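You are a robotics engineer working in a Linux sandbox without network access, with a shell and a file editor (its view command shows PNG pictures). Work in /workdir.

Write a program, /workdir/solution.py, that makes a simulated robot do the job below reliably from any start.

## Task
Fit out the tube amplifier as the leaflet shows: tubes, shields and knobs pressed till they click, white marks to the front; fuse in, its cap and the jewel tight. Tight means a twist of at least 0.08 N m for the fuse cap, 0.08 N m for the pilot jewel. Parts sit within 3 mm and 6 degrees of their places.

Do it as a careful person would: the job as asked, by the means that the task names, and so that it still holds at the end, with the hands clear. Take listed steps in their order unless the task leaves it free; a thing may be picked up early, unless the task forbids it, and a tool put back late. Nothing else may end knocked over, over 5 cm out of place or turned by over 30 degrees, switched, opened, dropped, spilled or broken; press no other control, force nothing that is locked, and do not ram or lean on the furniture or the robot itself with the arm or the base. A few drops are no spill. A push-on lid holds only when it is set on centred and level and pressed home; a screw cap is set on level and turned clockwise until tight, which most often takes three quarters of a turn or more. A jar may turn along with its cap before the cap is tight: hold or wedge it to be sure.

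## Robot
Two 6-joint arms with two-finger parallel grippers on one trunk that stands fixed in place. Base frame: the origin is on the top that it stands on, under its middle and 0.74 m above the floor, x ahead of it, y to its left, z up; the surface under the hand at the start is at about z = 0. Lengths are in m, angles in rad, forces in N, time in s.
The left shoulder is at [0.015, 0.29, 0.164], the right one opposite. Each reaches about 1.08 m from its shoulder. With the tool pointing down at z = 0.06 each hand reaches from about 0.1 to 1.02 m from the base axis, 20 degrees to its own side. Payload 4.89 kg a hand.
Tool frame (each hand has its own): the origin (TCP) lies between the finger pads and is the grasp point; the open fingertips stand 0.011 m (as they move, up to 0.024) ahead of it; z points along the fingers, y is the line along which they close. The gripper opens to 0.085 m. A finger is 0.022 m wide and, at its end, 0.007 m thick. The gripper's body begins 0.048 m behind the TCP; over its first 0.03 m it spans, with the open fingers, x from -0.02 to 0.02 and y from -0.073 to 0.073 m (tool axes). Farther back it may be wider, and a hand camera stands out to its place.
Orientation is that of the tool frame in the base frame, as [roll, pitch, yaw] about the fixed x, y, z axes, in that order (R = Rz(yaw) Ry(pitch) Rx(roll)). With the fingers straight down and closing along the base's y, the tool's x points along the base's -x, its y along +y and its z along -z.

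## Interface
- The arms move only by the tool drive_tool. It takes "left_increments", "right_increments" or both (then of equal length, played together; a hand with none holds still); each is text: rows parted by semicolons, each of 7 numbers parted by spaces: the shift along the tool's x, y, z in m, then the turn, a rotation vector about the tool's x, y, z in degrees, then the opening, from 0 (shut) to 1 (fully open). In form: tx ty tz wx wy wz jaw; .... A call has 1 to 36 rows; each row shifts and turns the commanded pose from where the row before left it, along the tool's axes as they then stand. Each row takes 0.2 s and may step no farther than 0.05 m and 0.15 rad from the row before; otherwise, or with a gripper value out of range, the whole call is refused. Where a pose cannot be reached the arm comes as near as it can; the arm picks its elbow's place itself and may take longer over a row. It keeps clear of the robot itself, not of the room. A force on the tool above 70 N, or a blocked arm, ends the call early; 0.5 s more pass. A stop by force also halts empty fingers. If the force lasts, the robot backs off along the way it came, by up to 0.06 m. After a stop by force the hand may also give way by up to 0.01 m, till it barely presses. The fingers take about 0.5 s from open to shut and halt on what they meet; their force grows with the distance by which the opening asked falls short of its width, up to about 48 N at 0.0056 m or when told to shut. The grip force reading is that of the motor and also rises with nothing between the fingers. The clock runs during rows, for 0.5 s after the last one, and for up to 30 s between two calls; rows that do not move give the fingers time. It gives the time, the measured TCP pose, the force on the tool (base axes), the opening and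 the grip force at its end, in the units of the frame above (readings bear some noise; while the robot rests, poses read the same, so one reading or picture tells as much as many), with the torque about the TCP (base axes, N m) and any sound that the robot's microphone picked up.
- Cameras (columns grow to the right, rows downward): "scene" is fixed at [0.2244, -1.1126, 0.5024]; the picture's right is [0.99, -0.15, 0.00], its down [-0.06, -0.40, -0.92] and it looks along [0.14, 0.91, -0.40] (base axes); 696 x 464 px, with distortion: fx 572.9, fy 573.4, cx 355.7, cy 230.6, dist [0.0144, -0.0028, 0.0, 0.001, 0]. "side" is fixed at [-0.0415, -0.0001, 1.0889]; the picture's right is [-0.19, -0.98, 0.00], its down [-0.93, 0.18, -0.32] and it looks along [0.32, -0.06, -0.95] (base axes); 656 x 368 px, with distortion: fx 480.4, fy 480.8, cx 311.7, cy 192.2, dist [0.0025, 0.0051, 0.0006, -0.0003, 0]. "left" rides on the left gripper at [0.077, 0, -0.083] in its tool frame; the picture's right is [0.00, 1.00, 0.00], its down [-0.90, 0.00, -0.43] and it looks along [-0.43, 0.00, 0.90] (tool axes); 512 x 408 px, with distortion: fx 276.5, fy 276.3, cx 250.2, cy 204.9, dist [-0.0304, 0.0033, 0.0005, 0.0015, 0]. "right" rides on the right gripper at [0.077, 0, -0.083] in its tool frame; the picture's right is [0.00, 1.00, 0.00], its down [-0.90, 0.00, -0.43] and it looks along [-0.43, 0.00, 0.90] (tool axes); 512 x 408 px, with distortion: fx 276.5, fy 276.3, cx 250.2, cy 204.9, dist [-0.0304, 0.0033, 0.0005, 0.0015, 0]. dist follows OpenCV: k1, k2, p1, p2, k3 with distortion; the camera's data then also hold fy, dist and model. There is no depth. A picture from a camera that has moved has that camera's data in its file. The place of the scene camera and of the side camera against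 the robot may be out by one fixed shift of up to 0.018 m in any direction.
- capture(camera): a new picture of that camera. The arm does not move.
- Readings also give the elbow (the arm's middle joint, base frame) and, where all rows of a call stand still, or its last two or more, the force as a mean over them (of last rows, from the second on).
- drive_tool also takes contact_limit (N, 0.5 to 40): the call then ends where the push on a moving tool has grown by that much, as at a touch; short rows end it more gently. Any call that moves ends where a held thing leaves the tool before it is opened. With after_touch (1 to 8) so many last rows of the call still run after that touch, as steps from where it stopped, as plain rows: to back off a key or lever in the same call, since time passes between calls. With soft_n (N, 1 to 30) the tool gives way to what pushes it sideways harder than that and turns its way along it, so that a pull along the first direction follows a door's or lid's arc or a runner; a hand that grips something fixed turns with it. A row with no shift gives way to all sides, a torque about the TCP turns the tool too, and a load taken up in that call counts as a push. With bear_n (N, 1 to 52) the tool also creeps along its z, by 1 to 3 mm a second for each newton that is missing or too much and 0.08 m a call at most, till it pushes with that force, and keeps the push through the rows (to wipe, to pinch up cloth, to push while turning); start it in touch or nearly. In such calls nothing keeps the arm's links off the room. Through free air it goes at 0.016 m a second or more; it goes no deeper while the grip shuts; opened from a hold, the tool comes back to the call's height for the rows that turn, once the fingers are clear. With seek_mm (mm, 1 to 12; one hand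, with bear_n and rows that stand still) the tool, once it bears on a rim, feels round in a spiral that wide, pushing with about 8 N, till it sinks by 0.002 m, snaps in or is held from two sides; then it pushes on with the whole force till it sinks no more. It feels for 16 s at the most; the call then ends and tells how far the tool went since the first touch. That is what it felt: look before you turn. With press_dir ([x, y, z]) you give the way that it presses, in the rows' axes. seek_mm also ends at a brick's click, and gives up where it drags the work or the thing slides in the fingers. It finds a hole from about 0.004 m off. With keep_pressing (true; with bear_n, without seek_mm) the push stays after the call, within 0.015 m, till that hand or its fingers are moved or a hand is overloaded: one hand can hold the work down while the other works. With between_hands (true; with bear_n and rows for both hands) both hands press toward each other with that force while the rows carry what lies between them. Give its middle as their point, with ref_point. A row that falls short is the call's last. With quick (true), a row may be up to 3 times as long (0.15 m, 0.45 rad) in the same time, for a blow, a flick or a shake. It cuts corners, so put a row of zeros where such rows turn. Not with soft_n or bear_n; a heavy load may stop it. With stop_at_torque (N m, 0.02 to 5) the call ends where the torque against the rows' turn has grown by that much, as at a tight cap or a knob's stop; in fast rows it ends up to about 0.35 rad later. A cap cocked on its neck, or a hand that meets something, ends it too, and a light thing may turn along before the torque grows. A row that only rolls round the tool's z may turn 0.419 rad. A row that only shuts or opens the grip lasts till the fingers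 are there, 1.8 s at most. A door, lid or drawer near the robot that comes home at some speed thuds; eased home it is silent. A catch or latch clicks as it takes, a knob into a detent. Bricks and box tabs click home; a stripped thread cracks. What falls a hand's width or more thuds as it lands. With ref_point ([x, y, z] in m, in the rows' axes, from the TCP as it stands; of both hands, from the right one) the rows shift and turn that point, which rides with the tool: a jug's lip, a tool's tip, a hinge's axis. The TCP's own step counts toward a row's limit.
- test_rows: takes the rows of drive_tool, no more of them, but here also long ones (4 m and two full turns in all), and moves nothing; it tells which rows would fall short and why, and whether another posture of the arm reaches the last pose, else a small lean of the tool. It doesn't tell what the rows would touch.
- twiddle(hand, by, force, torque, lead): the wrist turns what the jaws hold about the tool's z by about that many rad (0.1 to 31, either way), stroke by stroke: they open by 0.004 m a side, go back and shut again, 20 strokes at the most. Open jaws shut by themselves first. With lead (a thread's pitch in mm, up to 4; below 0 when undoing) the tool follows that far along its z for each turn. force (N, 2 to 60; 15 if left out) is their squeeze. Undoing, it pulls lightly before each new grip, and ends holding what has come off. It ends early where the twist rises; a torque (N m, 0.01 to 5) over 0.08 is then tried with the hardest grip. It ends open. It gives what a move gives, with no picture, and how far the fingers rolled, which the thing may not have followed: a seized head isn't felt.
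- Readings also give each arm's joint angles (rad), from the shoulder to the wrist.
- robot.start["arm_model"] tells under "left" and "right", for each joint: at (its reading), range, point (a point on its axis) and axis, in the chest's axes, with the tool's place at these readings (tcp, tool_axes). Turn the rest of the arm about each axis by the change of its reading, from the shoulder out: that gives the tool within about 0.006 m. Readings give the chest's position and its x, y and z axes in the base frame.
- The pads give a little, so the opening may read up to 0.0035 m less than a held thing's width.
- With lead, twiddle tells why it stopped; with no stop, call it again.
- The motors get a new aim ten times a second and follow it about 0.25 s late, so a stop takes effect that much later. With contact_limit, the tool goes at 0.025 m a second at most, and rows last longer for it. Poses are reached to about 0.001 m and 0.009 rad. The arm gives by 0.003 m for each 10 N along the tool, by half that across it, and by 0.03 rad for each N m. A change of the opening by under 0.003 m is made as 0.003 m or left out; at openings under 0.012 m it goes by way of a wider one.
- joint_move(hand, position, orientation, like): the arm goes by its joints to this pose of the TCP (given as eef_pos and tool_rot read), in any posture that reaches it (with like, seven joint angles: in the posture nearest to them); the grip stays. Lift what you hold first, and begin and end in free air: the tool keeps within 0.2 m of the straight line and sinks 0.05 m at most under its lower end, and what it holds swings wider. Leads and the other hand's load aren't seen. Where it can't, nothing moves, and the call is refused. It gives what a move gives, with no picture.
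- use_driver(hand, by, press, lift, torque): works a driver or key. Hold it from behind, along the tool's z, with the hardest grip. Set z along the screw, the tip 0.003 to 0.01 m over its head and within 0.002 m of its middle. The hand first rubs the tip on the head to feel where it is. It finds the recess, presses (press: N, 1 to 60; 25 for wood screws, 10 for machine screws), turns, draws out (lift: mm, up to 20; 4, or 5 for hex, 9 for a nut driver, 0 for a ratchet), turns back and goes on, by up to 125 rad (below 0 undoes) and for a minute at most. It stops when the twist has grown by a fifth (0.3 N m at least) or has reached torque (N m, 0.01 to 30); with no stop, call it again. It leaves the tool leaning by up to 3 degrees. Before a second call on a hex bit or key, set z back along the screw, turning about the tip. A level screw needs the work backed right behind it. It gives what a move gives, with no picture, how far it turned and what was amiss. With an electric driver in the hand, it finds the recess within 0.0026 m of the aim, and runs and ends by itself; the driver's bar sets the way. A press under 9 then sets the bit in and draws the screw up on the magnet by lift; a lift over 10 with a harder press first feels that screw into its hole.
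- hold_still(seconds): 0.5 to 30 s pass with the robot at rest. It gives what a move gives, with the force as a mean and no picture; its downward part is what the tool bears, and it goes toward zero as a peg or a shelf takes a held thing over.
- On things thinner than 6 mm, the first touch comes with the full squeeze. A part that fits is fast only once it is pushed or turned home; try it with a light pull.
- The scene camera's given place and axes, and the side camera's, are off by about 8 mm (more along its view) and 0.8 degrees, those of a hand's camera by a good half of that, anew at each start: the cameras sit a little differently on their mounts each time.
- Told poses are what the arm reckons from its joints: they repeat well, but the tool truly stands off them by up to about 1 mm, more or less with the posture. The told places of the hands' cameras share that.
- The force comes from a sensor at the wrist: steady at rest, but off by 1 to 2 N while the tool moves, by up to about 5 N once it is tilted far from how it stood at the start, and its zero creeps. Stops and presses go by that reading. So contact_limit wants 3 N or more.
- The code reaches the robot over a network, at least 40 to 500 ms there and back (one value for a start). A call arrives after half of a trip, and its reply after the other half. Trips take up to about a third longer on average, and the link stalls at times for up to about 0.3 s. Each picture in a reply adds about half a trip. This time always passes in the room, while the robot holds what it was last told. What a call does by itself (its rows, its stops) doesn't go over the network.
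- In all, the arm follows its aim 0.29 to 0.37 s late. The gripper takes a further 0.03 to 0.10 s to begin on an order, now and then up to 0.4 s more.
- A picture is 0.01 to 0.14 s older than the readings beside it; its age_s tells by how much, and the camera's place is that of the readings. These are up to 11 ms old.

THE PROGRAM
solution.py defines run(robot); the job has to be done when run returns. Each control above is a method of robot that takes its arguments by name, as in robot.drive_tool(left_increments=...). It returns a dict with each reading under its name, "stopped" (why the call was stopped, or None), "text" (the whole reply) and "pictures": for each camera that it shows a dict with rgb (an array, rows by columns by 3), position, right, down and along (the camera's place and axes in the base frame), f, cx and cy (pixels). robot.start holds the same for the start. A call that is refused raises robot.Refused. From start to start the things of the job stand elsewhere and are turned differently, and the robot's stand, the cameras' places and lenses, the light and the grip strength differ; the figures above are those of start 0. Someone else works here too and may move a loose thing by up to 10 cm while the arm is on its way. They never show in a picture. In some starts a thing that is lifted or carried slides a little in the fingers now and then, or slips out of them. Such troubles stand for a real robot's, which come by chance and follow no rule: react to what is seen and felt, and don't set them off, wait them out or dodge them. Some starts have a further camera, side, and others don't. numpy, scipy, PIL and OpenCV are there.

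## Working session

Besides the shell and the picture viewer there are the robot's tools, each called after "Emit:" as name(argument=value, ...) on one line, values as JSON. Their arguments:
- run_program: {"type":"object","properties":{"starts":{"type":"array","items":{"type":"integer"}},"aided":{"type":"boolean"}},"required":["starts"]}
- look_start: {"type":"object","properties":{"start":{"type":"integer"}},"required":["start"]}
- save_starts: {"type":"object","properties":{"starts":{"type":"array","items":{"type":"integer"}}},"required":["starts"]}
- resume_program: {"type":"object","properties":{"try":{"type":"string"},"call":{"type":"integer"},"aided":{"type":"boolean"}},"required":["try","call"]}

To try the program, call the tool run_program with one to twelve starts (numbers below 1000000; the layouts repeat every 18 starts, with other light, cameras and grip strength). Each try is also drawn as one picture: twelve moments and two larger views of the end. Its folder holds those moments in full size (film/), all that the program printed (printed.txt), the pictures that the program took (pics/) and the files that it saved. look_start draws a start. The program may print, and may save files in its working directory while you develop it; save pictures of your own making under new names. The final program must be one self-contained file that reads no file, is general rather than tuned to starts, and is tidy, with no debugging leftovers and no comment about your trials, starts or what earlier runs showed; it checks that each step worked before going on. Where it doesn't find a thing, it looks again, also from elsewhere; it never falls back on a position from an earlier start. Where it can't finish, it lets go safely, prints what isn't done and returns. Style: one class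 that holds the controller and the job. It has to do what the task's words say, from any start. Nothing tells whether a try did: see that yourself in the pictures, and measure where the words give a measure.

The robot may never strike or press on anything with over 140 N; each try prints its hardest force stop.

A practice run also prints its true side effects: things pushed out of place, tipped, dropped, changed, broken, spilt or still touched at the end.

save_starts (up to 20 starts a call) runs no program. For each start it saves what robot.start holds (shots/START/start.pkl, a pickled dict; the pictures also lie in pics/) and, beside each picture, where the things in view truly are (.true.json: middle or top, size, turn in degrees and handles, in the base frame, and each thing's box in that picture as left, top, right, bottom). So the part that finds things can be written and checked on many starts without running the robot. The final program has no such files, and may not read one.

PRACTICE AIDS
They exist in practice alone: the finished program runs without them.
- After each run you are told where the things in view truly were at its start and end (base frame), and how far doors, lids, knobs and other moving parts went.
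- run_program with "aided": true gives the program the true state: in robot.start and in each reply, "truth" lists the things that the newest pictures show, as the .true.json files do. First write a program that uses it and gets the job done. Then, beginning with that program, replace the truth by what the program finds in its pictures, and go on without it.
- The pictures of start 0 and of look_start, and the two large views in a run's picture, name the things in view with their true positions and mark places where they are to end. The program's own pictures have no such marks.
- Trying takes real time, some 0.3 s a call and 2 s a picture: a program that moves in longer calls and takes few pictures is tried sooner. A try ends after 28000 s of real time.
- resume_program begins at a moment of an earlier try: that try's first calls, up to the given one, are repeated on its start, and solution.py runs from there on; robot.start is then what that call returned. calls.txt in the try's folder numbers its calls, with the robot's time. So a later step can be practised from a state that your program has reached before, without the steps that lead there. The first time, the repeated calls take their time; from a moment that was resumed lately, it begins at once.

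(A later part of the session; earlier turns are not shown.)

Emit:
run_program(starts=[78,84,85,72,73,74,75,76,77,79,86,88], aided=true)

```text
start 78: the program ran to its end; ended at 1664 s after 1021 calls; force stops 0; side effects: none; picture: runs/032_start78/film.png
truly, at the start (base frame, m): rectifier tube middle [0.26, 0.355, 0.052], turned -40.0 degrees; power tube middle [0.39, 0.355, 0.06], turned -150.0 degrees; power tube middle [0.325, 0.355, 0.06], turned -65.0 degrees; preamp tube middle [0.39, 0.285, 0.04], turned -90.0 degrees; tube shield middle [0.425, -0.175, 0.04], turned -90.0 degrees; preamp tube middle [0.325, 0.285, 0.04], turned -90.0 degrees; tube shield middle [0.359, -0.175, 0.04], turned -90.0 degrees; preamp tube middle [0.26, 0.285, 0.04], turned -90.0 degrees; tube shield middle [0.312, -0.182, 0.027], turned 0.0 degrees; fuse cap middle [0.352, -0.225, 0.025], turned -91.0 degrees; pilot jewel middle [0.408, -0.334, 0.011], turned 180.0 degrees; amplifier knob middle [0.225, -0.175, 0.022], turned -55.0 degrees; amplifier knob middle [0.31, -0.25, 0.022], turned -140.0 degrees; amplifier knob middle [0.249, -0.25, 0.022], turned -20.0 degrees; amplifier knob middle [0.188, -0.263, 0.022], turned -64.0 degrees; amplifier leaflet middle [0.585, -0.34, 0.133], turned -90.0 degrees
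truly, at the end (base frame, m): glass fuse middle [0.303, 0.181, 0.09], turned -60.0 degrees; rectifier tube middle [0.367, 0.106, 0.105], turned -91.0 degrees; power tube middle [0.367, -0.006, 0.113], turned -88.0 degrees; power tube middle [0.367, 0.05, 0.113], turned -89.0 degrees; preamp tube middle [0.309, -0.006, 0.096], turned -124.0 degrees; tube shield middle [0.309, 0.106, 0.102], turned -90.0 degrees; preamp tube middle [0.309, 0.05, 0.096], turned -76.0 degrees; tube shield middle [0.309, 0.05, 0.102], turned -135.0 degrees; preamp tube middle [0.309, 0.106, 0.096], turned -90.0 degrees; tube shield middle [0.309, -0.006, 0.102], turned 139.0 degrees; fuse cap middle [0.303, 0.182, 0.098], turned -90.0 degrees; pilot jewel middle [0.303, -0.082, 0.08], turned -90.0 degrees; amplifier knob middle [0.251, 0.081, 0.079], turned -88.0 degrees; amplifier knob middle [0.251, -0.043, 0.079], turned -92.0 degrees; amplifier knob middle [0.251, 0.019, 0.079], turned -89.0 degrees; amplifier knob middle [0.251, 0.143, 0.079], turned -92.0 degrees
Looking again, since a move was stopped: stopped in row 22 (right hand): the arm was blocked (forearm on something outside); the commanded pose is now the measured one.
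The amplifier is fitted out.

start 84: the program ran to its end; ended at 655 s after 484 calls; force stops 0; side effects: none; picture: runs/032_start84/film.png
truly, at the start (base frame, m): rectifier tube middle [0.31, 0.405, 0.052], turned -40.0 degrees; power tube middle [0.44, 0.405, 0.06], turned -150.0 degrees; power tube middle [0.375, 0.405, 0.06], turned -65.0 degrees; preamp tube middle [0.44, 0.335, 0.04], turned -90.0 degrees; tube shield middle [0.492, -0.144, 0.027], turned 73.0 degrees; preamp tube middle [0.375, 0.335, 0.04], turned -90.0 degrees; tube shield middle [0.409, -0.125, 0.04], turned -90.0 degrees; preamp tube middle [0.31, 0.335, 0.04], turned -90.0 degrees; tube shield middle [0.343, -0.125, 0.04], turned -90.0 degrees; fuse cap middle [0.512, -0.233, 0.025], turned 124.0 degrees; pilot jewel middle [0.44, -0.306, 0.01], turned 168.0 degrees; amplifier knob middle [0.275, -0.125, 0.022], turned -55.0 degrees; amplifier knob middle [0.374, -0.191, 0.022], turned -111.0 degrees; amplifier knob middle [0.299, -0.2, 0.022], turned -20.0 degrees; amplifier knob middle [0.238, -0.2, 0.022], turned -110.0 degrees; amplifier leaflet middle [0.635, -0.29, 0.133], turned -90.0 degrees
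truly, at the end (base frame, m): glass fuse middle [0.245, 0.335, 0.028], turned -90.0 degrees; rectifier tube middle [0.416, 0.156, 0.105], turned -90.0 degrees; power tube middle [0.416, 0.044, 0.113], turned -90.0 degrees; power tube middle [0.416, 0.1, 0.113], turned -91.0 degrees; preamp tube middle [0.358, 0.044, 0.096], turned -121.0 degrees; tube shield middle [0.503, -0.147, 0.027], turned -16.0 degrees; preamp tube middle [0.358, 0.1, 0.096], turned -74.0 degrees; tube shield middle [0.358, 0.1, 0.102], turned -135.0 degrees; preamp tube middle [0.358, 0.156, 0.096], turned -90.0 degrees; tube shield middle [0.358, 0.044, 0.102], turned -92.0 degrees; fuse cap middle [0.512, -0.233, 0.025], turned 124.0 degrees; pilot jewel middle [0.44, -0.306, 0.01], turned 168.0 degrees; amplifier knob middle [0.275, -0.125, 0.022], turned -55.0 degrees; amplifier knob middle [0.374, -0.191, 0.022], turned -111.0 degrees; amplifier knob middle [0.299, -0.2, 0.022], turned -20.0 degrees; amplifier knob middle [0.238, -0.2, 0.022], turned -110.0 degrees
Looking again, since the shield is no longer where it was seen.
Looking again, since the shield is no longer where it was seen.
Looking again, since the shield is no longer where it was seen.
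Looking again, since the shield is no longer where it was seen.
Looking again, since the shield is no longer where it was seen.
Gave up, since the shield is no longer where it was seen. Not fitted: 1 x shield, 1 x fuse, 1 x fuse cap, 1 x jewel, 4 x knob.

start 85: the program ran to its end; ended at 1861 s after 1354 calls; force stops 0; side effects: none; picture: runs/032_start85/film.png
truly, at the start (base frame, m): rectifier tube middle [0.26, 0.205, 0.052], turned -40.0 degrees; power tube middle [0.39, 0.205, 0.06], turned -150.0 degrees; power tube middle [0.325, 0.205, 0.06], turned -65.0 degrees; preamp tube middle [0.39, 0.135, 0.04], turned -90.0 degrees; tube shield middle [0.425, -0.325, 0.04], turned -90.0 degrees; preamp tube middle [0.325, 0.135, 0.04], turned -90.0 degrees; tube shield middle [0.37, -0.342, 0.027], turned -66.0 degrees; preamp tube middle [0.26, 0.135, 0.04], turned -90.0 degrees; tube shield middle [0.293, -0.325, 0.04], turned -90.0 degrees; fuse cap middle [0.332, -0.479, 0.01], turned 174.0 degrees; pilot jewel middle [0.465, -0.384, 0.023], turned 93.0 degrees; amplifier knob middle [0.244, -0.339, 0.022], turned -59.0 degrees; amplifier knob middle [0.31, -0.4, 0.022], turned -140.0 degrees; amplifier knob middle [0.249, -0.4, 0.022], turned -20.0 degrees; amplifier knob middle [0.188, -0.4, 0.022], turned -110.0 degrees; amplifier leaflet middle [0.585, -0.49, 0.133], turned -90.0 degrees
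truly, at the end (base frame, m): glass fuse middle [0.302, 0.034, 0.09], turned -92.0 degrees; rectifier tube middle [0.366, -0.042, 0.105], turned -90.0 degrees; power tube middle [0.366, -0.154, 0.113], turned -90.0 degrees; power tube middle [0.366, -0.098, 0.113], turned -89.0 degrees; preamp tube middle [0.308, -0.154, 0.096], turned -122.0 degrees; tube shield middle [0.308, -0.042, 0.102], turned -83.0 degrees; preamp tube middle [0.308, -0.098, 0.096], turned -75.0 degrees; tube shield middle [0.308, -0.098, 0.102], turned -78.0 degrees; preamp tube middle [0.308, -0.042, 0.096], turned -90.0 degrees; tube shield middle [0.308, -0.154, 0.102], turned -91.0 degrees; fuse cap middle [0.302, 0.034, 0.098], turned 163.0 degrees; pilot jewel middle [0.302, -0.23, 0.08], turned 104.0 degrees; amplifier knob middle [0.25, -0.067, 0.079], turned -88.0 degrees; amplifier knob middle [0.25, -0.191, 0.079], turned -88.0 degrees; amplifier knob middle [0.25, -0.129, 0.079], turned -89.0 degrees; amplifier knob middle [0.25, -0.005, 0.079], turned -88.0 degrees
Looking again, since there is no way to take the knob.
Looking again, since there is no way to take the knob.
Looking again, since a move was stopped: stopped in row 17 (right hand): the held thing left the tool; the commanded pose is now the measured one.
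The amplifier is fitted out.

start 72: the program ran to its end; ended at 1463 s after 927 calls; force stops 0; side effects: none; picture: runs/032_start72/film.png
truly, at the start (base frame, m): glass fuse middle [0.245, 0.135, 0.028], turned -90.0 degrees; rectifier tube middle [0.31, 0.205, 0.052], turned -40.0 degrees; power tube middle [0.44, 0.205, 0.06], turned -150.0 degrees; power tube middle [0.375, 0.205, 0.06], turned -65.0 degrees; preamp tube middle [0.44, 0.135, 0.04], turned -90.0 degrees; tube shield middle [0.475, -0.325, 0.04], turned -90.0 degrees; preamp tube middle [0.375, 0.135, 0.04], turned -90.0 degrees; tube shield middle [0.409, -0.325, 0.04], turned -90.0 degrees; preamp tube middle [0.31, 0.135, 0.04], turned -90.0 degrees; tube shield middle [0.354, -0.316, 0.027], turned 53.0 degrees; fuse cap middle [0.415, -0.43, 0.025], turned -93.0 degrees; pilot jewel middle [0.503, -0.369, 0.023], turned -120.0 degrees; amplifier knob middle [0.275, -0.325, 0.022], turned -55.0 degrees; amplifier knob middle [0.36, -0.4, 0.022], turned -140.0 degrees; amplifier knob middle [0.299, -0.4, 0.022], turned -20.0 degrees; amplifier knob middle [0.238, -0.4, 0.022], turned -110.0 degrees
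truly, at the end (base frame, m): glass fuse middle [0.353, 0.032, 0.09], turned -90.0 degrees; rectifier tube middle [0.417, -0.044, 0.105], turned -91.0 degrees; power tube middle [0.417, -0.156, 0.113], turned -89.0 degrees; power tube middle [0.417, -0.1, 0.113], turned -90.0 degrees; preamp tube middle [0.359, -0.156, 0.096], turned -123.0 degrees; tube shield middle [0.359, -0.044, 0.102], turned -45.0 degrees; preamp tube middle [0.359, -0.1, 0.096], turned -77.0 degrees; tube shield middle [0.359, -0.1, 0.102], turned -136.0 degrees; preamp tube middle [0.359, -0.044, 0.096], turned -90.0 degrees; tube shield middle [0.359, -0.156, 0.102], turned -106.0 degrees; fuse cap middle [0.353, 0.032, 0.098], turned -95.0 degrees; pilot jewel middle [0.353, -0.232, 0.08], turned -111.0 degrees; amplifier knob middle [0.301, -0.069, 0.079], turned -90.0 degrees; amplifier knob middle [0.301, -0.193, 0.079], turned -90.0 degrees; amplifier knob middle [0.301, -0.131, 0.079], turned -89.0 degrees; amplifier knob middle [0.301, -0.007, 0.079], turned -89.0 degrees
The amplifier is fitted out.

start 73: the program ran to its end; ended at 1032 s after 524 calls; force stops 0; side effects: none; picture: runs/032_start73/film.png
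truly, at the start (base frame, m): rectifier tube middle [0.26, 0.305, 0.052], turned -40.0 degrees; power tube middle [0.39, 0.305, 0.06], turned -150.0 degrees; power tube middle [0.325, 0.305, 0.06], turned -65.0 degrees; preamp tube middle [0.39, 0.235, 0.04], turned -90.0 degrees; tube shield middle [0.422, -0.24, 0.027], turned -42.0 degrees; preamp tube middle [0.325, 0.235, 0.04], turned -90.0 degrees; tube shield middle [0.359, -0.225, 0.04], turned -90.0 degrees; preamp tube middle [0.26, 0.235, 0.04], turned -90.0 degrees; tube shield middle [0.293, -0.225, 0.04], turned -90.0 degrees; fuse cap middle [0.453, -0.371, 0.01], turned 4.0 degrees; pilot jewel middle [0.374, -0.346, 0.023], turned -43.0 degrees; amplifier knob middle [0.224, -0.243, 0.022], turned -95.0 degrees; amplifier knob middle [0.325, -0.291, 0.022], turned -146.0 degrees; amplifier knob middle [0.249, -0.3, 0.022], turned -20.0 degrees; amplifier knob middle [0.188, -0.3, 0.022], turned -110.0 degrees; amplifier leaflet middle [0.585, -0.39, 0.133], turned -90.0 degrees
truly, at the end (base frame, m): glass fuse middle [0.302, 0.132, 0.09], turned -105.0 degrees; rectifier tube middle [0.366, 0.056, 0.105], turned -91.0 degrees; power tube middle [0.366, -0.056, 0.113], turned -91.0 degrees; power tube middle [0.366, 0.0, 0.113], turned -89.0 degrees; preamp tube middle [0.308, -0.056, 0.096], turned -122.0 degrees; tube shield middle [0.308, 0.056, 0.102], turned 15.0 degrees; preamp tube middle [0.308, 0.0, 0.096], turned -78.0 degrees; tube shield middle [0.308, 0.0, 0.102], turned -135.0 degrees; preamp tube middle [0.308, 0.056, 0.096], turned -90.0 degrees; tube shield middle [0.308, -0.056, 0.102], turned -90.0 degrees; fuse cap middle [0.453, -0.371, 0.01], turned 4.0 degrees;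 pilot jewel middle [0.374, -0.346, 0.023], turned -44.0 degrees; amplifier knob middle [0.224, -0.243, 0.022], turned -95.0 degrees; amplifier knob middle [0.325, -0.291, 0.022], turned -146.0 degrees; amplifier knob middle [0.249, -0.3, 0.022], turned -20.0 degrees; amplifier knob middle [0.188, -0.3, 0.022], turned -110.0 degrees
Looking again, since there is no way to take the fuse cap.
Looking again, since there is no way to take the fuse cap.
Looking again, since there is no way to take the fuse cap.
Looking again, since there is no way to take the fuse cap.
Looking again, since there is no way to take the fuse cap.
Gave up, since there is no way to take the fuse cap. Not fitted: 1 x fuse cap, 1 x jewel, 4 x knob.

start 74: the program ran to its end; ended at 754 s after 496 calls; force stops 0; side effects: none; picture: runs/032_start74/film.png
truly, at the start (base frame, m): rectifier tube middle [0.26, 0.255, 0.052], turned -40.0 degrees; power tube middle [0.39, 0.255, 0.06], turned -150.0 degrees; power tube middle [0.325, 0.255, 0.06], turned -65.0 degrees; preamp tube middle [0.39, 0.185, 0.04], turned -90.0 degrees; tube shield middle [0.424, -0.292, 0.027], turned 104.0 degrees; preamp tube middle [0.325, 0.185, 0.04], turned -90.0 degrees; tube shield middle [0.359, -0.275, 0.04], turned -90.0 degrees; preamp tube middle [0.26, 0.185, 0.04], turned -90.0 degrees; tube shield middle [0.293, -0.275, 0.04], turned -90.0 degrees; fuse cap middle [0.41, -0.38, 0.025], turned -124.0 degrees; pilot jewel middle [0.457, -0.344, 0.023], turned -69.0 degrees; amplifier knob middle [0.225, -0.275, 0.022], turned -55.0 degrees; amplifier knob middle [0.324, -0.368, 0.022], turned -68.0 degrees; amplifier knob middle [0.249, -0.35, 0.022], turned -20.0 degrees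; amplifier knob middle [0.188, -0.35, 0.022], turned -110.0 degrees; amplifier leaflet middle [0.585, -0.44, 0.133], turned -90.0 degrees
truly, at the end (base frame, m): glass fuse middle [0.195, 0.185, 0.028], turned -90.0 degrees; rectifier tube middle [0.366, 0.006, 0.105], turned -90.0 degrees; power tube middle [0.366, -0.106, 0.113], turned -90.0 degrees; power tube middle [0.366, -0.05, 0.113], turned -90.0 degrees; preamp tube middle [0.308, -0.106, 0.096], turned -121.0 degrees; tube shield middle [0.433, -0.289, 0.027], turned 15.0 degrees; preamp tube middle [0.308, -0.05, 0.096], turned -76.0 degrees; tube shield middle [0.308, -0.05, 0.102], turned -135.0 degrees; preamp tube middle [0.308, 0.006, 0.096], turned -90.0 degrees; tube shield middle [0.308, -0.106, 0.102], turned -101.0 degrees; fuse cap middle [0.41, -0.38, 0.025], turned -124.0 degrees; pilot jewel middle [0.457, -0.344, 0.023], turned -69.0 degrees; amplifier knob middle [0.225, -0.275, 0.022], turned -55.0 degrees; amplifier knob middle [0.324, -0.368, 0.022], turned -68.0 degrees; amplifier knob middle [0.249, -0.35, 0.022], turned -20.0 degrees; amplifier knob middle [0.188, -0.35, 0.022], turned -110.0 degrees
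Looking again, since there is no way to take the shield.
Looking again, since there is no way to take the shield.
Looking again, since there is no way to take the shield.
Looking again, since there is no way to take the shield.
Looking again, since there is no way to take the shield.
Gave up, since there is no way to take the shield. Not fitted: 1 x shield, 1 x fuse, 1 x fuse cap, 1 x jewel, 4 x knob.

start 75: the program ran to its end; ended at 1597 s after 943 calls; force stops 0; side effects: none; picture: runs/032_start75/film.png
truly, at the start (base frame, m): rectifier tube middle [0.26, 0.305, 0.052], turned -40.0 degrees; power tube middle [0.39, 0.305, 0.06], turned -150.0 degrees; power tube middle [0.325, 0.305, 0.06], turned -65.0 degrees; preamp tube middle [0.39, 0.235, 0.04], turned -90.0 degrees; tube shield middle [0.425, -0.225, 0.04], turned -90.0 degrees; preamp tube middle [0.325, 0.235, 0.04], turned -90.0 degrees; tube shield middle [0.359, -0.225, 0.04], turned -90.0 degrees; preamp tube middle [0.26, 0.235, 0.04], turned -90.0 degrees; tube shield middle [0.293, -0.225, 0.04], turned -90.0 degrees; fuse cap middle [0.348, -0.372, 0.01], turned 176.0 degrees; pilot jewel middle [0.444, -0.295, 0.023], turned 40.0 degrees; amplifier knob middle [0.218, -0.241, 0.022], turned 81.0 degrees; amplifier knob middle [0.304, -0.318, 0.022], turned -37.0 degrees; amplifier knob middle [0.249, -0.3, 0.022], turned -20.0 degrees; amplifier knob middle [0.188, -0.3, 0.022], turned -110.0 degrees; amplifier leaflet middle [0.59, -0.365, 0.133], turned -90.0 degrees
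truly, at the end (base frame, m): glass fuse middle [0.302, 0.133, 0.09], turned -60.0 degrees; rectifier tube middle [0.366, 0.056, 0.105], turned -90.0 degrees; power tube middle [0.366, -0.056, 0.113], turned -89.0 degrees; power tube middle [0.366, 0.0, 0.113], turned -90.0 degrees; preamp tube middle [0.308, -0.056, 0.096], turned -122.0 degrees; tube shield middle [0.308, 0.056, 0.102], turned -89.0 degrees; preamp tube middle [0.308, 0.0, 0.096], turned -79.0 degrees; tube shield middle [0.308, 0.0, 0.102], turned -135.0 degrees; preamp tube middle [0.308, 0.056, 0.096], turned -89.0 degrees; tube shield middle [0.308, -0.056, 0.102], turned -90.0 degrees; fuse cap middle [0.302, 0.132, 0.098], turned -6.0 degrees; pilot jewel middle [0.302, -0.132, 0.08], turned 9.0 degrees; amplifier knob middle [0.25, 0.031, 0.079], turned -88.0 degrees; amplifier knob middle [0.25, -0.093, 0.079], turned -89.0 degrees; amplifier knob middle [0.25, -0.031, 0.079], turned -90.0 degrees; amplifier knob middle [0.25, 0.093, 0.079], turned -88.0 degrees
The amplifier is fitted out.

start 76: the program ran to its end; ended at 1246 s after 852 calls; force stops 0; side effects: none; picture: runs/032_start76/film.png
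truly, at the start (base frame, m): rectifier tube middle [0.31, 0.255, 0.052], turned -40.0 degrees; power tube middle [0.44, 0.255, 0.06], turned -150.0 degrees; power tube middle [0.375, 0.255, 0.06], turned -65.0 degrees; preamp tube middle [0.44, 0.185, 0.04], turned -90.0 degrees; tube shield middle [0.475, -0.275, 0.04], turned -90.0 degrees; preamp tube middle [0.375, 0.185, 0.04], turned -90.0 degrees; tube shield middle [0.409, -0.275, 0.04], turned -90.0 degrees; preamp tube middle [0.31, 0.185, 0.04], turned -90.0 degrees; tube shield middle [0.343, -0.275, 0.04], turned -90.0 degrees; fuse cap middle [0.504, -0.389, 0.025], turned -123.0 degrees; pilot jewel middle [0.38, -0.394, 0.023], turned -1.0 degrees; amplifier knob middle [0.275, -0.275, 0.022], turned -55.0 degrees; amplifier knob middle [0.36, -0.35, 0.022], turned -140.0 degrees; amplifier knob middle [0.299, -0.35, 0.022], turned -20.0 degrees; amplifier knob middle [0.238, -0.35, 0.022], turned -110.0 degrees; amplifier leaflet middle [0.635, -0.44, 0.133], turned -90.0 degrees
truly, at the end (base frame, m): glass fuse middle [0.353, 0.081, 0.09], turned -97.0 degrees; rectifier tube middle [0.417, 0.005, 0.105], turned -90.0 degrees; power tube middle [0.417, -0.107, 0.113], turned -90.0 degrees; power tube middle [0.417, -0.051, 0.113], turned -89.0 degrees; preamp tube middle [0.359, -0.107, 0.096], turned -124.0 degrees; tube shield middle [0.359, 0.005, 0.102], turned -89.0 degrees; preamp tube middle [0.359, -0.051, 0.096], turned -76.0 degrees; tube shield middle [0.359, -0.051, 0.102], turned -134.0 degrees; preamp tube middle [0.359, 0.005, 0.096], turned -90.0 degrees; tube shield middle [0.359, -0.107, 0.102], turned -90.0 degrees; fuse cap middle [0.353, 0.081, 0.098], turned -122.0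 degrees; pilot jewel middle [0.353, -0.183, 0.08], turned 16.0 degrees; amplifier knob middle [0.301, -0.02, 0.079], turned -90.0 degrees; amplifier knob middle [0.301, -0.144, 0.079], turned -88.0 degrees; amplifier knob middle [0.301, -0.082, 0.079], turned -89.0 degrees; amplifier knob middle [0.301, 0.042, 0.079], turned -88.0 degrees
Looking again, since a move was stopped: stopped in row 4 (left hand): the held thing left the tool; the commanded pose is now the measured one.
The amplifier is fitted out.

start 77: the program ran to its end; ended at 1310 s after 872 calls; force stops 0; side effects: none; picture: runs/032_start77/film.png
truly, at the start (base frame, m): rectifier tube middle [0.26, 0.305, 0.052], turned -40.0 degrees; power tube middle [0.39, 0.305, 0.06], turned -150.0 degrees; power tube middle [0.325, 0.305, 0.06], turned -65.0 degrees; preamp tube middle [0.39, 0.235, 0.04], turned -90.0 degrees; tube shield middle [0.425, -0.225, 0.04], turned -90.0 degrees; preamp tube middle [0.325, 0.235, 0.04], turned -90.0 degrees; tube shield middle [0.359, -0.225, 0.04], turned -90.0 degrees; preamp tube middle [0.26, 0.235, 0.04], turned -90.0 degrees; tube shield middle [0.293, -0.225, 0.04], turned -90.0 degrees; fuse cap middle [0.443, -0.348, 0.025], turned 88.0 degrees; pilot jewel middle [0.369, -0.282, 0.023], turned -64.0 degrees; amplifier knob middle [0.212, -0.211, 0.022], turned -52.0 degrees; amplifier knob middle [0.31, -0.3, 0.022], turned -140.0 degrees; amplifier knob middle [0.249, -0.3, 0.022], turned -20.0 degrees; amplifier knob middle [0.188, -0.3, 0.022], turned -110.0 degrees; amplifier leaflet middle [0.585, -0.39, 0.133], turned -90.0 degrees
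truly, at the end (base frame, m): glass fuse middle [0.302, 0.134, 0.09], turned -90.0 degrees; rectifier tube middle [0.366, 0.058, 0.105], turned -90.0 degrees; power tube middle [0.366, -0.054, 0.113], turned -90.0 degrees; power tube middle [0.366, 0.002, 0.113], turned -89.0 degrees; preamp tube middle [0.308, -0.054, 0.096], turned -121.0 degrees; tube shield middle [0.308, 0.058, 0.102], turned -90.0 degrees; preamp tube middle [0.308, 0.002, 0.096], turned -76.0 degrees; tube shield middle [0.308, 0.002, 0.102], turned -90.0 degrees; preamp tube middle [0.308, 0.058, 0.096], turned -90.0 degrees; tube shield middle [0.308, -0.054, 0.102], turned -90.0 degrees; fuse cap middle [0.302, 0.134, 0.098], turned 77.0 degrees; pilot jewel middle [0.302, -0.13, 0.08], turned -65.0 degrees; amplifier knob middle [0.25, 0.033, 0.079], turned -90.0 degrees; amplifier knob middle [0.25, -0.091, 0.079], turned -89.0 degrees; amplifier knob middle [0.25, -0.029, 0.079], turned -91.0 degrees; amplifier knob middle [0.25, 0.095, 0.079], turned -88.0 degrees
Looking again, since the fingers missed the shield.
The amplifier is fitted out.

start 79: the program ran to its end; ended at 1444 s after 952 calls; force stops 0; side effects: none; picture: runs/032_start79/film.png
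truly, at the start (base frame, m): rectifier tube middle [0.26, 0.305, 0.052], turned -40.0 degrees; power tube middle [0.39, 0.305, 0.06], turned -150.0 degrees; power tube middle [0.325, 0.305, 0.06], turned -65.0 degrees; preamp tube middle [0.39, 0.235, 0.04], turned -90.0 degrees; tube shield middle [0.425, -0.225, 0.04], turned -90.0 degrees; preamp tube middle [0.325, 0.235, 0.04], turned -90.0 degrees; tube shield middle [0.359, -0.225, 0.04], turned -90.0 degrees; preamp tube middle [0.26, 0.235, 0.04], turned -90.0 degrees; tube shield middle [0.293, -0.225, 0.04], turned -90.0 degrees; fuse cap middle [0.367, -0.3, 0.025], turned -90.0 degrees; pilot jewel middle [0.329, -0.348, 0.023], turned -110.0 degrees; amplifier knob middle [0.225, -0.225, 0.022], turned -55.0 degrees; amplifier knob middle [0.31, -0.3, 0.022], turned -140.0 degrees; amplifier knob middle [0.249, -0.3, 0.022], turned -20.0 degrees; amplifier knob middle [0.188, -0.3, 0.022], turned -110.0 degrees; amplifier leaflet middle [0.592, -0.424, 0.133], turned -89.0 degrees
truly, at the end (base frame, m): glass fuse middle [0.303, 0.131, 0.09], turned -91.0 degrees; rectifier tube middle [0.367, 0.055, 0.105], turned -91.0 degrees; power tube middle [0.367, -0.057, 0.113], turned -90.0 degrees; power tube middle [0.367, -0.001, 0.113], turned -90.0 degrees; preamp tube middle [0.309, -0.057, 0.096], turned -121.0 degrees; tube shield middle [0.309, 0.055, 0.102], turned -90.0 degrees; preamp tube middle [0.309, -0.001, 0.096], turned -76.0 degrees; tube shield middle [0.309, -0.001, 0.102], turned -135.0 degrees; preamp tube middle [0.309, 0.055, 0.096], turned -90.0 degrees; tube shield middle [0.309, -0.057, 0.102], turned -90.0 degrees; fuse cap middle [0.303, 0.131, 0.098], turned -91.0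 degrees; pilot jewel middle [0.303, -0.133, 0.08], turned -79.0 degrees; amplifier knob middle [0.251, 0.03, 0.079], turned -90.0 degrees; amplifier knob middle [0.251, -0.094, 0.079], turned -90.0 degrees; amplifier knob middle [0.251, -0.032, 0.079], turned -90.0 degrees; amplifier knob middle [0.251, 0.092, 0.079], turned -90.0 degrees
The amplifier is fitted out.

start 86: the program ran to its end; ended at 822 s after 500 calls; force stops 0; side effects: none; picture: runs/032_start86/film.png
truly, at the start (base frame, m): rectifier tube middle [0.26, 0.305, 0.052], turned -40.0 degrees; power tube middle [0.39, 0.305, 0.06], turned -150.0 degrees; power tube middle [0.325, 0.305, 0.06], turned -65.0 degrees; preamp tube middle [0.39, 0.235, 0.04], turned -90.0 degrees; tube shield middle [0.425, -0.225, 0.04], turned -90.0 degrees; preamp tube middle [0.325, 0.235, 0.04], turned -90.0 degrees; tube shield middle [0.359, -0.225, 0.04], turned -90.0 degrees; preamp tube middle [0.26, 0.235, 0.04], turned -90.0 degrees; tube shield middle [0.287, -0.238, 0.027], turned -85.0 degrees; fuse cap middle [0.367, -0.3, 0.025], turned -90.0 degrees; pilot jewel middle [0.381, -0.344, 0.023], turned 37.0 degrees; amplifier knob middle [0.225, -0.225, 0.022], turned -55.0 degrees; amplifier knob middle [0.31, -0.3, 0.022], turned -140.0 degrees; amplifier knob middle [0.249, -0.3, 0.022], turned -20.0 degrees; amplifier knob middle [0.188, -0.3, 0.022], turned -110.0 degrees; amplifier leaflet middle [0.585, -0.39, 0.133], turned -90.0 degrees
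truly, at the end (base frame, m): glass fuse middle [0.195, 0.235, 0.028], turned -90.0 degrees; rectifier tube middle [0.366, 0.056, 0.105], turned -91.0 degrees; power tube middle [0.366, -0.056, 0.113], turned -88.0 degrees; power tube middle [0.366, 0.0, 0.113], turned -90.0 degrees; preamp tube middle [0.308, -0.056, 0.096], turned -122.0 degrees; tube shield middle [0.308, 0.056, 0.102], turned -90.0 degrees; preamp tube middle [0.308, 0.0, 0.096], turned -78.0 degrees; tube shield middle [0.308, 0.0, 0.102], turned -90.0 degrees; preamp tube middle [0.308, 0.056, 0.096], turned -90.0 degrees; tube shield middle [0.495, -0.064, 0.015], turned -2.0 degrees; fuse cap middle [0.367, -0.3, 0.025], turned -90.0 degrees; pilot jewel middle [0.381, -0.344, 0.023], turned 37.0 degrees; amplifier knob middle [0.225, -0.225, 0.022], turned -55.0 degrees; amplifier knob middle [0.31, -0.3, 0.022], turned -140.0 degrees; amplifier knob middle [0.249, -0.3, 0.022], turned -20.0 degrees; amplifier knob middle [0.188, -0.3, 0.022], turned -110.0 degrees
Looking again, since the fingers missed the shield.
Looking again, since the shield is no longer where it was seen.
Looking again, since no shield was found.
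Looking again, since no shield was found.
Looking again, since no shield was found.
Gave up, since no shield was found. Not fitted: 1 x shield, 1 x fuse, 1 x fuse cap, 1 x jewel, 4 x knob.

start 88: the program ran to its end; ended at 1426 s after 845 calls; force stops 0; side effects: none; picture: runs/032_start88/film.png
truly, at the start (base frame, m): rectifier tube middle [0.31, 0.355, 0.052], turned -40.0 degrees; power tube middle [0.44, 0.355, 0.06], turned -150.0 degrees; power tube middle [0.375, 0.355, 0.06], turned -65.0 degrees; preamp tube middle [0.44, 0.285, 0.04], turned -90.0 degrees; tube shield middle [0.475, -0.175, 0.04], turned -90.0 degrees; preamp tube middle [0.375, 0.285, 0.04], turned -90.0 degrees; tube shield middle [0.409, -0.175, 0.04], turned -90.0 degrees; preamp tube middle [0.31, 0.285, 0.04], turned -90.0 degrees; tube shield middle [0.343, -0.175, 0.04], turned -90.0 degrees; fuse cap middle [0.417, -0.276, 0.025], turned 114.0 degrees; pilot jewel middle [0.45, -0.218, 0.023], turned 177.0 degrees; amplifier knob middle [0.258, -0.185, 0.022], turned 175.0 degrees; amplifier knob middle [0.36, -0.25, 0.022], turned -140.0 degrees; amplifier knob middle [0.299, -0.25, 0.022], turned -20.0 degrees; amplifier knob middle [0.238, -0.25, 0.022], turned -110.0 degrees; tour t-shirt middle [0.364, 0.536, 0.035], its own corners (two of the hem, then the upper outer ends) [[0.388, 0.476, 0.001], [0.341, 0.527, 0.001], [0.375, 0.642, 0.001], [0.403, 0.56, 0.001]], the middle of its top edge [0.386, 0.552, 0.077], 17% lying open
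truly, at the end (base frame, m): glass fuse middle [0.353, 0.181, 0.09], turned -75.0 degrees; rectifier tube middle [0.417, 0.105, 0.105], turned -91.0 degrees; power tube middle [0.417, -0.007, 0.113], turned -89.0 degrees; power tube middle [0.417, 0.049, 0.113], turned -90.0 degrees; preamp tube middle [0.359, -0.007, 0.096], turned -121.0 degrees; tube shield middle [0.359, 0.105, 0.102], turned -90.0 degrees; preamp tube middle [0.359, 0.049, 0.096], turned -73.0 degrees; tube shield middle [0.359, 0.049, 0.102], turned -135.0 degrees; preamp tube middle [0.359, 0.105, 0.096], turned -90.0 degrees; tube shield middle [0.359, -0.007, 0.102], turned -91.0 degrees; fuse cap middle [0.353, 0.181, 0.098], turned 113.0 degrees; pilot jewel middle [0.353, -0.083, 0.08], turned 178.0 degrees; amplifier knob middle [0.301, 0.08, 0.079], turned -89.0 degrees; amplifier knob middle [0.301, -0.044, 0.079], turned -93.0 degrees; amplifier knob middle [0.301, 0.018, 0.079], turned -90.0 degrees; amplifier knob middle [0.301, 0.142, 0.079], turned -90.0 degrees
Looking again, since the knob is no longer where it was seen.
The amplifier is fitted out.
```

```bash
cd /workdir/dev; grep -h VERDICT ../runs/032*/log.txt | cut -c1-150; for r in 76 85; do echo == $r; grep -B4 -A9 "left the tool; the commanded pose is now the measured one $" ../runs/032_start$r/log.txt | cut -c1-170; done; echo == 78; grep -B5 -A3 "forearm" ../runs/032_start78/log.txt | cut -c1-420 | head -12
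```

```text
1462.7 #927 VERDICT amp [np.float64(0.3609), np.float64(-0.0996), 0] -90.0 
1031.5 #524 VERDICT amp [np.float64(0.311), np.float64(0.0013), 0] -89.7 fuse:? jewe:? knob:? knob:? knob:? knob:?
 754.1 #496 VERDICT amp [np.float64(0.3105), np.float64(-0.051), 0] -89.7 shie:? fuse:? fuse:? jewe:? knob:? knob:? knob:? knob:?
1596.3 #943 VERDICT amp [np.float64(0.3098), np.float64(0.0003), 0] -90.2 
1245.7 #852 VERDICT amp [np.float64(0.3603), np.float64(-0.0515), 0] -90.0 
1309.5 #872 VERDICT amp [np.float64(0.3105), np.float64(0.0017), 0] -90.1 
1663.2 #1021 VERDICT amp [np.float64(0.3115), np.float64(0.0492), 0] -90.1 
1443.7 #952 VERDICT amp [np.float64(0.3102), np.float64(-0.0011), 0] -89.9 
 655.2 #484 VERDICT amp [np.float64(0.3596), np.float64(0.099), 0] -89.5 shie:? fuse:? fuse:? jewe:? knob:? knob:? knob:? knob:?
1860.6 #1354 VERDICT amp [np.float64(0.3098), np.float64(-0.0973), 0] -90.3 
 821.5 #500 VERDICT amp [np.float64(0.3103), np.float64(0.0002), 0] -89.9 shie:? fuse:? fuse:? jewe:? knob:? knob:? knob:? knob:?
1425.6 #845 VERDICT amp [np.float64(0.3608), np.float64(0.0486), 0] -89.9 knob:[0. 1. 0.]/-3/T0
== 76
== 85
== 78
 527.5 #357  plan shield (-0.002, -0.056) [ 323.  -192.6   40.5] y-180 t-20 upright cpu 0.3 calls 2
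 535.7 #360    seen shield foot[ 283.4 -193.4   27. ] ax[1. 0. 0.] mark None sc 0.94 | truth d[-1.1 -1.4  0. ] mark -179 T90
 548.6 #367  picked True open 0.0292 foot [-30.6  -0.   27.7]
 548.6 #368  set down [ 410.5 -248.2   50.2] y150 t70
 555.2 #370     {} [ 407.8 -253.2   95.3] y150.0 F [-1.  -0.8  0.5] Tz 0.11 earm on something outside); the commanded pose is now the measured one CLICK
 555.2 #370 TROUBLE RuntimeError('a move was stopped: stopped in row 22 (right hand): the arm was blocked (forearm on something outside); the commanded pose is now the measured one') ['           ~~~~~~~~~~~^^^^^^^^^^^^^^^^^', '    self.move(hand, poses)', '  File "solution.py", line 307, in move']
 555.2 #370  set down [ 321.8 -193.4   40.5] y-180 t-20
 563.2 #373    feel True [0.4 0.4 8. ] F [ 1.5 -0.2  0.5]
 586.0 #387 survey right amp [ 0.3097  0.0494 -0.1147]
```

```bash
cd /workdir/dev; for r in 84 86 74 73; do echo == $r; awk '/TROUBLE/{n++} {a[NR]=$0} n==1&&!f{f=NR} END{for(i=f-9;i<=f+18;i++) if (a[i] !~ /^ +(knob|jewel|fuse)/) print a[i]}' ../runs/032_start$r/log.txt | cut -c1-150 | sed 's/  */ /g' | head -22; done
```

```text
== 84
 463.4 #340 feel True [0.7 0.2 4.1] F [ 0.2 -0.4 1.6]
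 471.0 #347 feel True [-0.2 0.3 4. ] F [ 0. -0.1 1. ]
 472.8 #348 {'bear_n': 15} [358.2 100.2 153.8] y0.5 F [-1.7 -1.4 14.2] Tz 0.01 
 474.7 #349 {'bear_n': 25} [357.8 100.1 152.7] y0.5 F [-3. -1.9 24.9] Tz 0.01 CLICK
 476.0 #350 DONE shield
 476.0 #350 FIT shield foot[ 495.5 -173.1 27. ] ax[0.24 0.97 0. ] mark None sc 0.84 (-0.002, 0.056)
 484.9 #357 end v48 0.19 cos -0.66
 484.9 #357 examined shield foot[ 495.4 -173.9 27. ] ax[0.31 0.95 0. ] mark None sc 0.62 | truth d[ 0.9 -0.7 0. ] mark -106 T90
 484.9 #359 plan shield (-0.002, 0.056) [ 500.9 -146.7 37.2] y-18 t-20 lying cpu 0.6 calls 2
 489.4 #362 TROUBLE RuntimeError('the shield is no longer where it was seen') [' ~~~~~~~~~~^^^^^^^^^^^^^^^^^^^^^^^^^^^^^^^^^^^^^^^^^^', ' super(
 502.8 #373 survey right amp [0.3596 0.099 0.5469]
 shield foot[ 495.8 -173. 27. ] ax[0.24 0.97 0. ] mark None sc 0.84
 502.8 #373 FIT shield foot[ 495.8 -173. 27. ] ax[0.24 0.97 0. ] mark None sc 0.84 (-0.002, 0.056)
 514.6 #379 end v54 0.19 cos -0.66
 514.6 #379 examined shield foot[ 495.1 -173.8 27. ] ax[0.31 0.95 0. ] mark None sc 0.64 | truth d[ 0.6 -0.7 0. ] mark -106 T90
 514.6 #381 plan shield (-0.002, 0.056) [ 500.7 -146.7 37.2] y-18 t-20 lying cpu 0.6 calls 2
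 519.1 #384 TROUBLE RuntimeError('the shield is no longer where it was seen') [' ~~~~~~~~~~^^^^^^^^^^^^^^^^^^^^^^^^^^^^^^^^^^^^^^^^^^', ' super(
 532.4 #395 survey right amp [0.3596 0.099 0.5469]
 shield foot[ 495.5 -173.3 27. ] ax[0.24 0.97 0. ] mark None sc 0.85
== 86
 368.0 #255 FIT shield foot[ 359.2 -224.3 12. ] ax[0. 0. 1.] mark None sc 0.91 (-0.002, 0.0)
 368.0 #255 examined shield foot[ 359.2 -224.3 12. ] ax[0. 0. 1.] mark None sc 0.91 | truth d[ 0.2 0.7 -0.5] mark -180 T0
 368.0 #257 plan shield (-0.002, 0.0) [ 359.2 -224.3 67.7] y45 t0 home cpu 0.2 calls 2
 377.1 #260 seen shield foot[ 359.6 -224.7 12. ] ax[0. 0. 1.] mark None sc 0.94 | truth d[ 0.6 0.3 -0.5] mark -180 T0
 390.8 #268 TROUBLE RuntimeError('the fingers missed the shield') [' ~~~~~~~~~~~~^^^^^^^', ' self.take(hand, part, grasp)', ' F
 407.2 #280 survey right amp [0.31 0. 0.1131]
 shield foot[ 424.8 -224.6 12. ] ax[0. 0. 1.] mark None sc 0.92
 shield foot[ 390.6 -274.8 12. ] ax[0. 0. 1.] mark None sc 0.90
 shield foot[ 299. -261.5 27. ] ax[-0.07 1. 0. ] mark None sc 0.85
 407.2 #280 FIT shield foot[ 424.8 -224.6 12. ] ax[0. 0. 1.] mark None sc 0.92 (-0.002, 0.056)
 407.2 #280 examined shield foot[ 424.8 -224.6 12. ] ax[0. 0. 1.] mark None sc 0.92 | truth d[-0.2 0.4 -0.5] mark -180 T0
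 407.2 #282 plan shield (-0.002, 0.056) [ 424.8 -224.6 67.7] y0 t0 home cpu 0.2 calls 2
 417.8 #285 seen shield foot[ 424.8 -225.4 12. ] ax[0. 0. 1.] mark None sc 0.92 | truth d[-0.2 -0.4 -0.5] mark -180 T0
 429.9 #292 picked True open 0.0299 foot [ 0.6 0. 55. ]
 429.9 #293 insert [308.2 56. 129. ] y0 t-0
 441.2 #298 feel True [0.1 0.8 4.4] F [-0.4 0.3 0.9]
 449.8 #305 feel True [ 0.6 -0.2 3.9] F [-1.6 0. 0.9]
== 74
 534.2 #362 feel True [0.3 0.3 4.4] F [0.1 0.3 1.2]
 543.0 #369 feel True [0. 0. 4.2] F [-0.5 0.1 0.7]
 545.0 #370 {'bear_n': 15} [309.4 -49.9 154. ] y0.1 F [-1.8 -1. 15.5] Tz 0.06 
 547.0 #371 {'bear_n': 25} [309.4 -50.1 153.8] y0.1 F [-2. -1. 24.7] Tz 0.06 
 549.1 #372 {'bear_n': 33} [309. -50.1 152.7] y0.1 F [-3.8 -2.3 32.4] Tz 0.05 CLICK
 550.5 #373 DONE shield
 550.5 #373 FIT shield foot[ 441.5 -315.9 27. ] ax[-0.24 0.97 0. ] mark None sc 0.83 (-0.002, 0.056)
 565.2 #383 end v54 0.39 cos 0.65
 565.2 #383 examined shield foot[ 441.1 -317.1 27. ] ax[-0.24 0.97 0. ] mark None sc 0.78 | truth d[ 1.4 -1.4 0. ] mark -75 T90
 565.2 #383 TROUBLE RuntimeError('there is no way to take the shield') [' ~~~~~~~~~^^^^^^^^^^^^^^^^^^^', " c=time.process_time(); n
 582.3 #394 survey right amp [ 0.3105 -0.051 0.3102]
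 shield foot[ 440.7 -316.1 27. ] ax[-0.24 0.97 0. ] mark None sc 0.85
 582.3 #394 FIT shield foot[ 440.7 -316.1 27. ] ax[-0.24 0.97 0. ] mark None sc 0.85 (-0.002, 0.056)
 598.4 #403 end v60 0.32 cos 0.65
 598.4 #403 examined shield foot[ 441.2 -316.7 27. ] ax[-0.24 0.97 0. ] mark None sc 0.79 | truth d[ 1.5 -1. 0. ] mark -75 T90
 598.4 #403 TROUBLE RuntimeError('there is no way to take the shield') [' ~~~~~~~~~^^^^^^^^^^^^^^^^^^^', " c=time.process_time(); n
 615.4 #414 survey right amp [ 0.3105 -0.051 0.3102]
 shield foot[ 441. -315.7 27. ] ax[-0.24 0.97 0. ] mark None sc 0.87
== 73
 799.5 #412 examined fuse foot[195.6 235.7 12. ] ax[0. 0. 1.] mark None sc 1.03 | truth d[0.6 0.7 0. ] mark -180 T0
 799.5 #416 plan fuse (-0.008, 0.132) [195.6 235.7 57.5] y15 t0 home cpu 0.3 calls 4
 829.0 #428 picked True open 0.0061 foot [ 0.2 0. 45.1]
 829.0 #429 insert [301.6 131.8 119.1] y0 t-0
 833.4 #432 amp moved [1.3 1.5] 0.23 extra views 0
 839.7 #434 feel True [ 0.6 -1. 2.9] F [ 0. -0.1 1.3]
 843.5 #436 DONE fuse
 850.2 #438 FIT fuse cap foot[ 452.3 -384.5 10.5] ax[0.03 1. 0. ] mark None sc 0.66 (-0.008, 0.132)
 858.8 #442 examined fuse cap foot[ 453.2 -380.9 10.5] ax[-0.07 1. 0. ] mark None sc 0.77 | truth d[-0.7 2.6 0.5] mark -86 T89
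 858.8 #442 TROUBLE RuntimeError('there is no way to take the fuse cap') [' ~~~~~~~~~^^^^^^^^^^^^^^^^^^^', " c=time.process_time();
 882.0 #454 survey right amp [0.311 0.0013 0.3218]
 882.0 #454 FIT fuse cap foot[ 452.1 -384.3 10.5] ax[0.07 1. 0. ] mark None sc 0.66 (-0.008, 0.132)
 890.0 #457 examined fuse cap foot[ 454.3 -381.3 10.5] ax[-0.17 0.98 0. ] mark None sc 0.76 | truth d[-0.8 2. 0.5] mark -86 T89
 890.0 #457 TROUBLE RuntimeError('there is no way to take the fuse cap') [' ~~~~~~~~~^^^^^^^^^^^^^^^^^^^', " c=time.process_time();
 911.7 #468 survey right amp [0.311 0.0013 0.3218]
 911.7 #468 FIT fuse cap foot[ 451.8 -384.2 10.5] ax[0.07 1. 0. ] mark None sc 0.64 (-0.008, 0.132)
```

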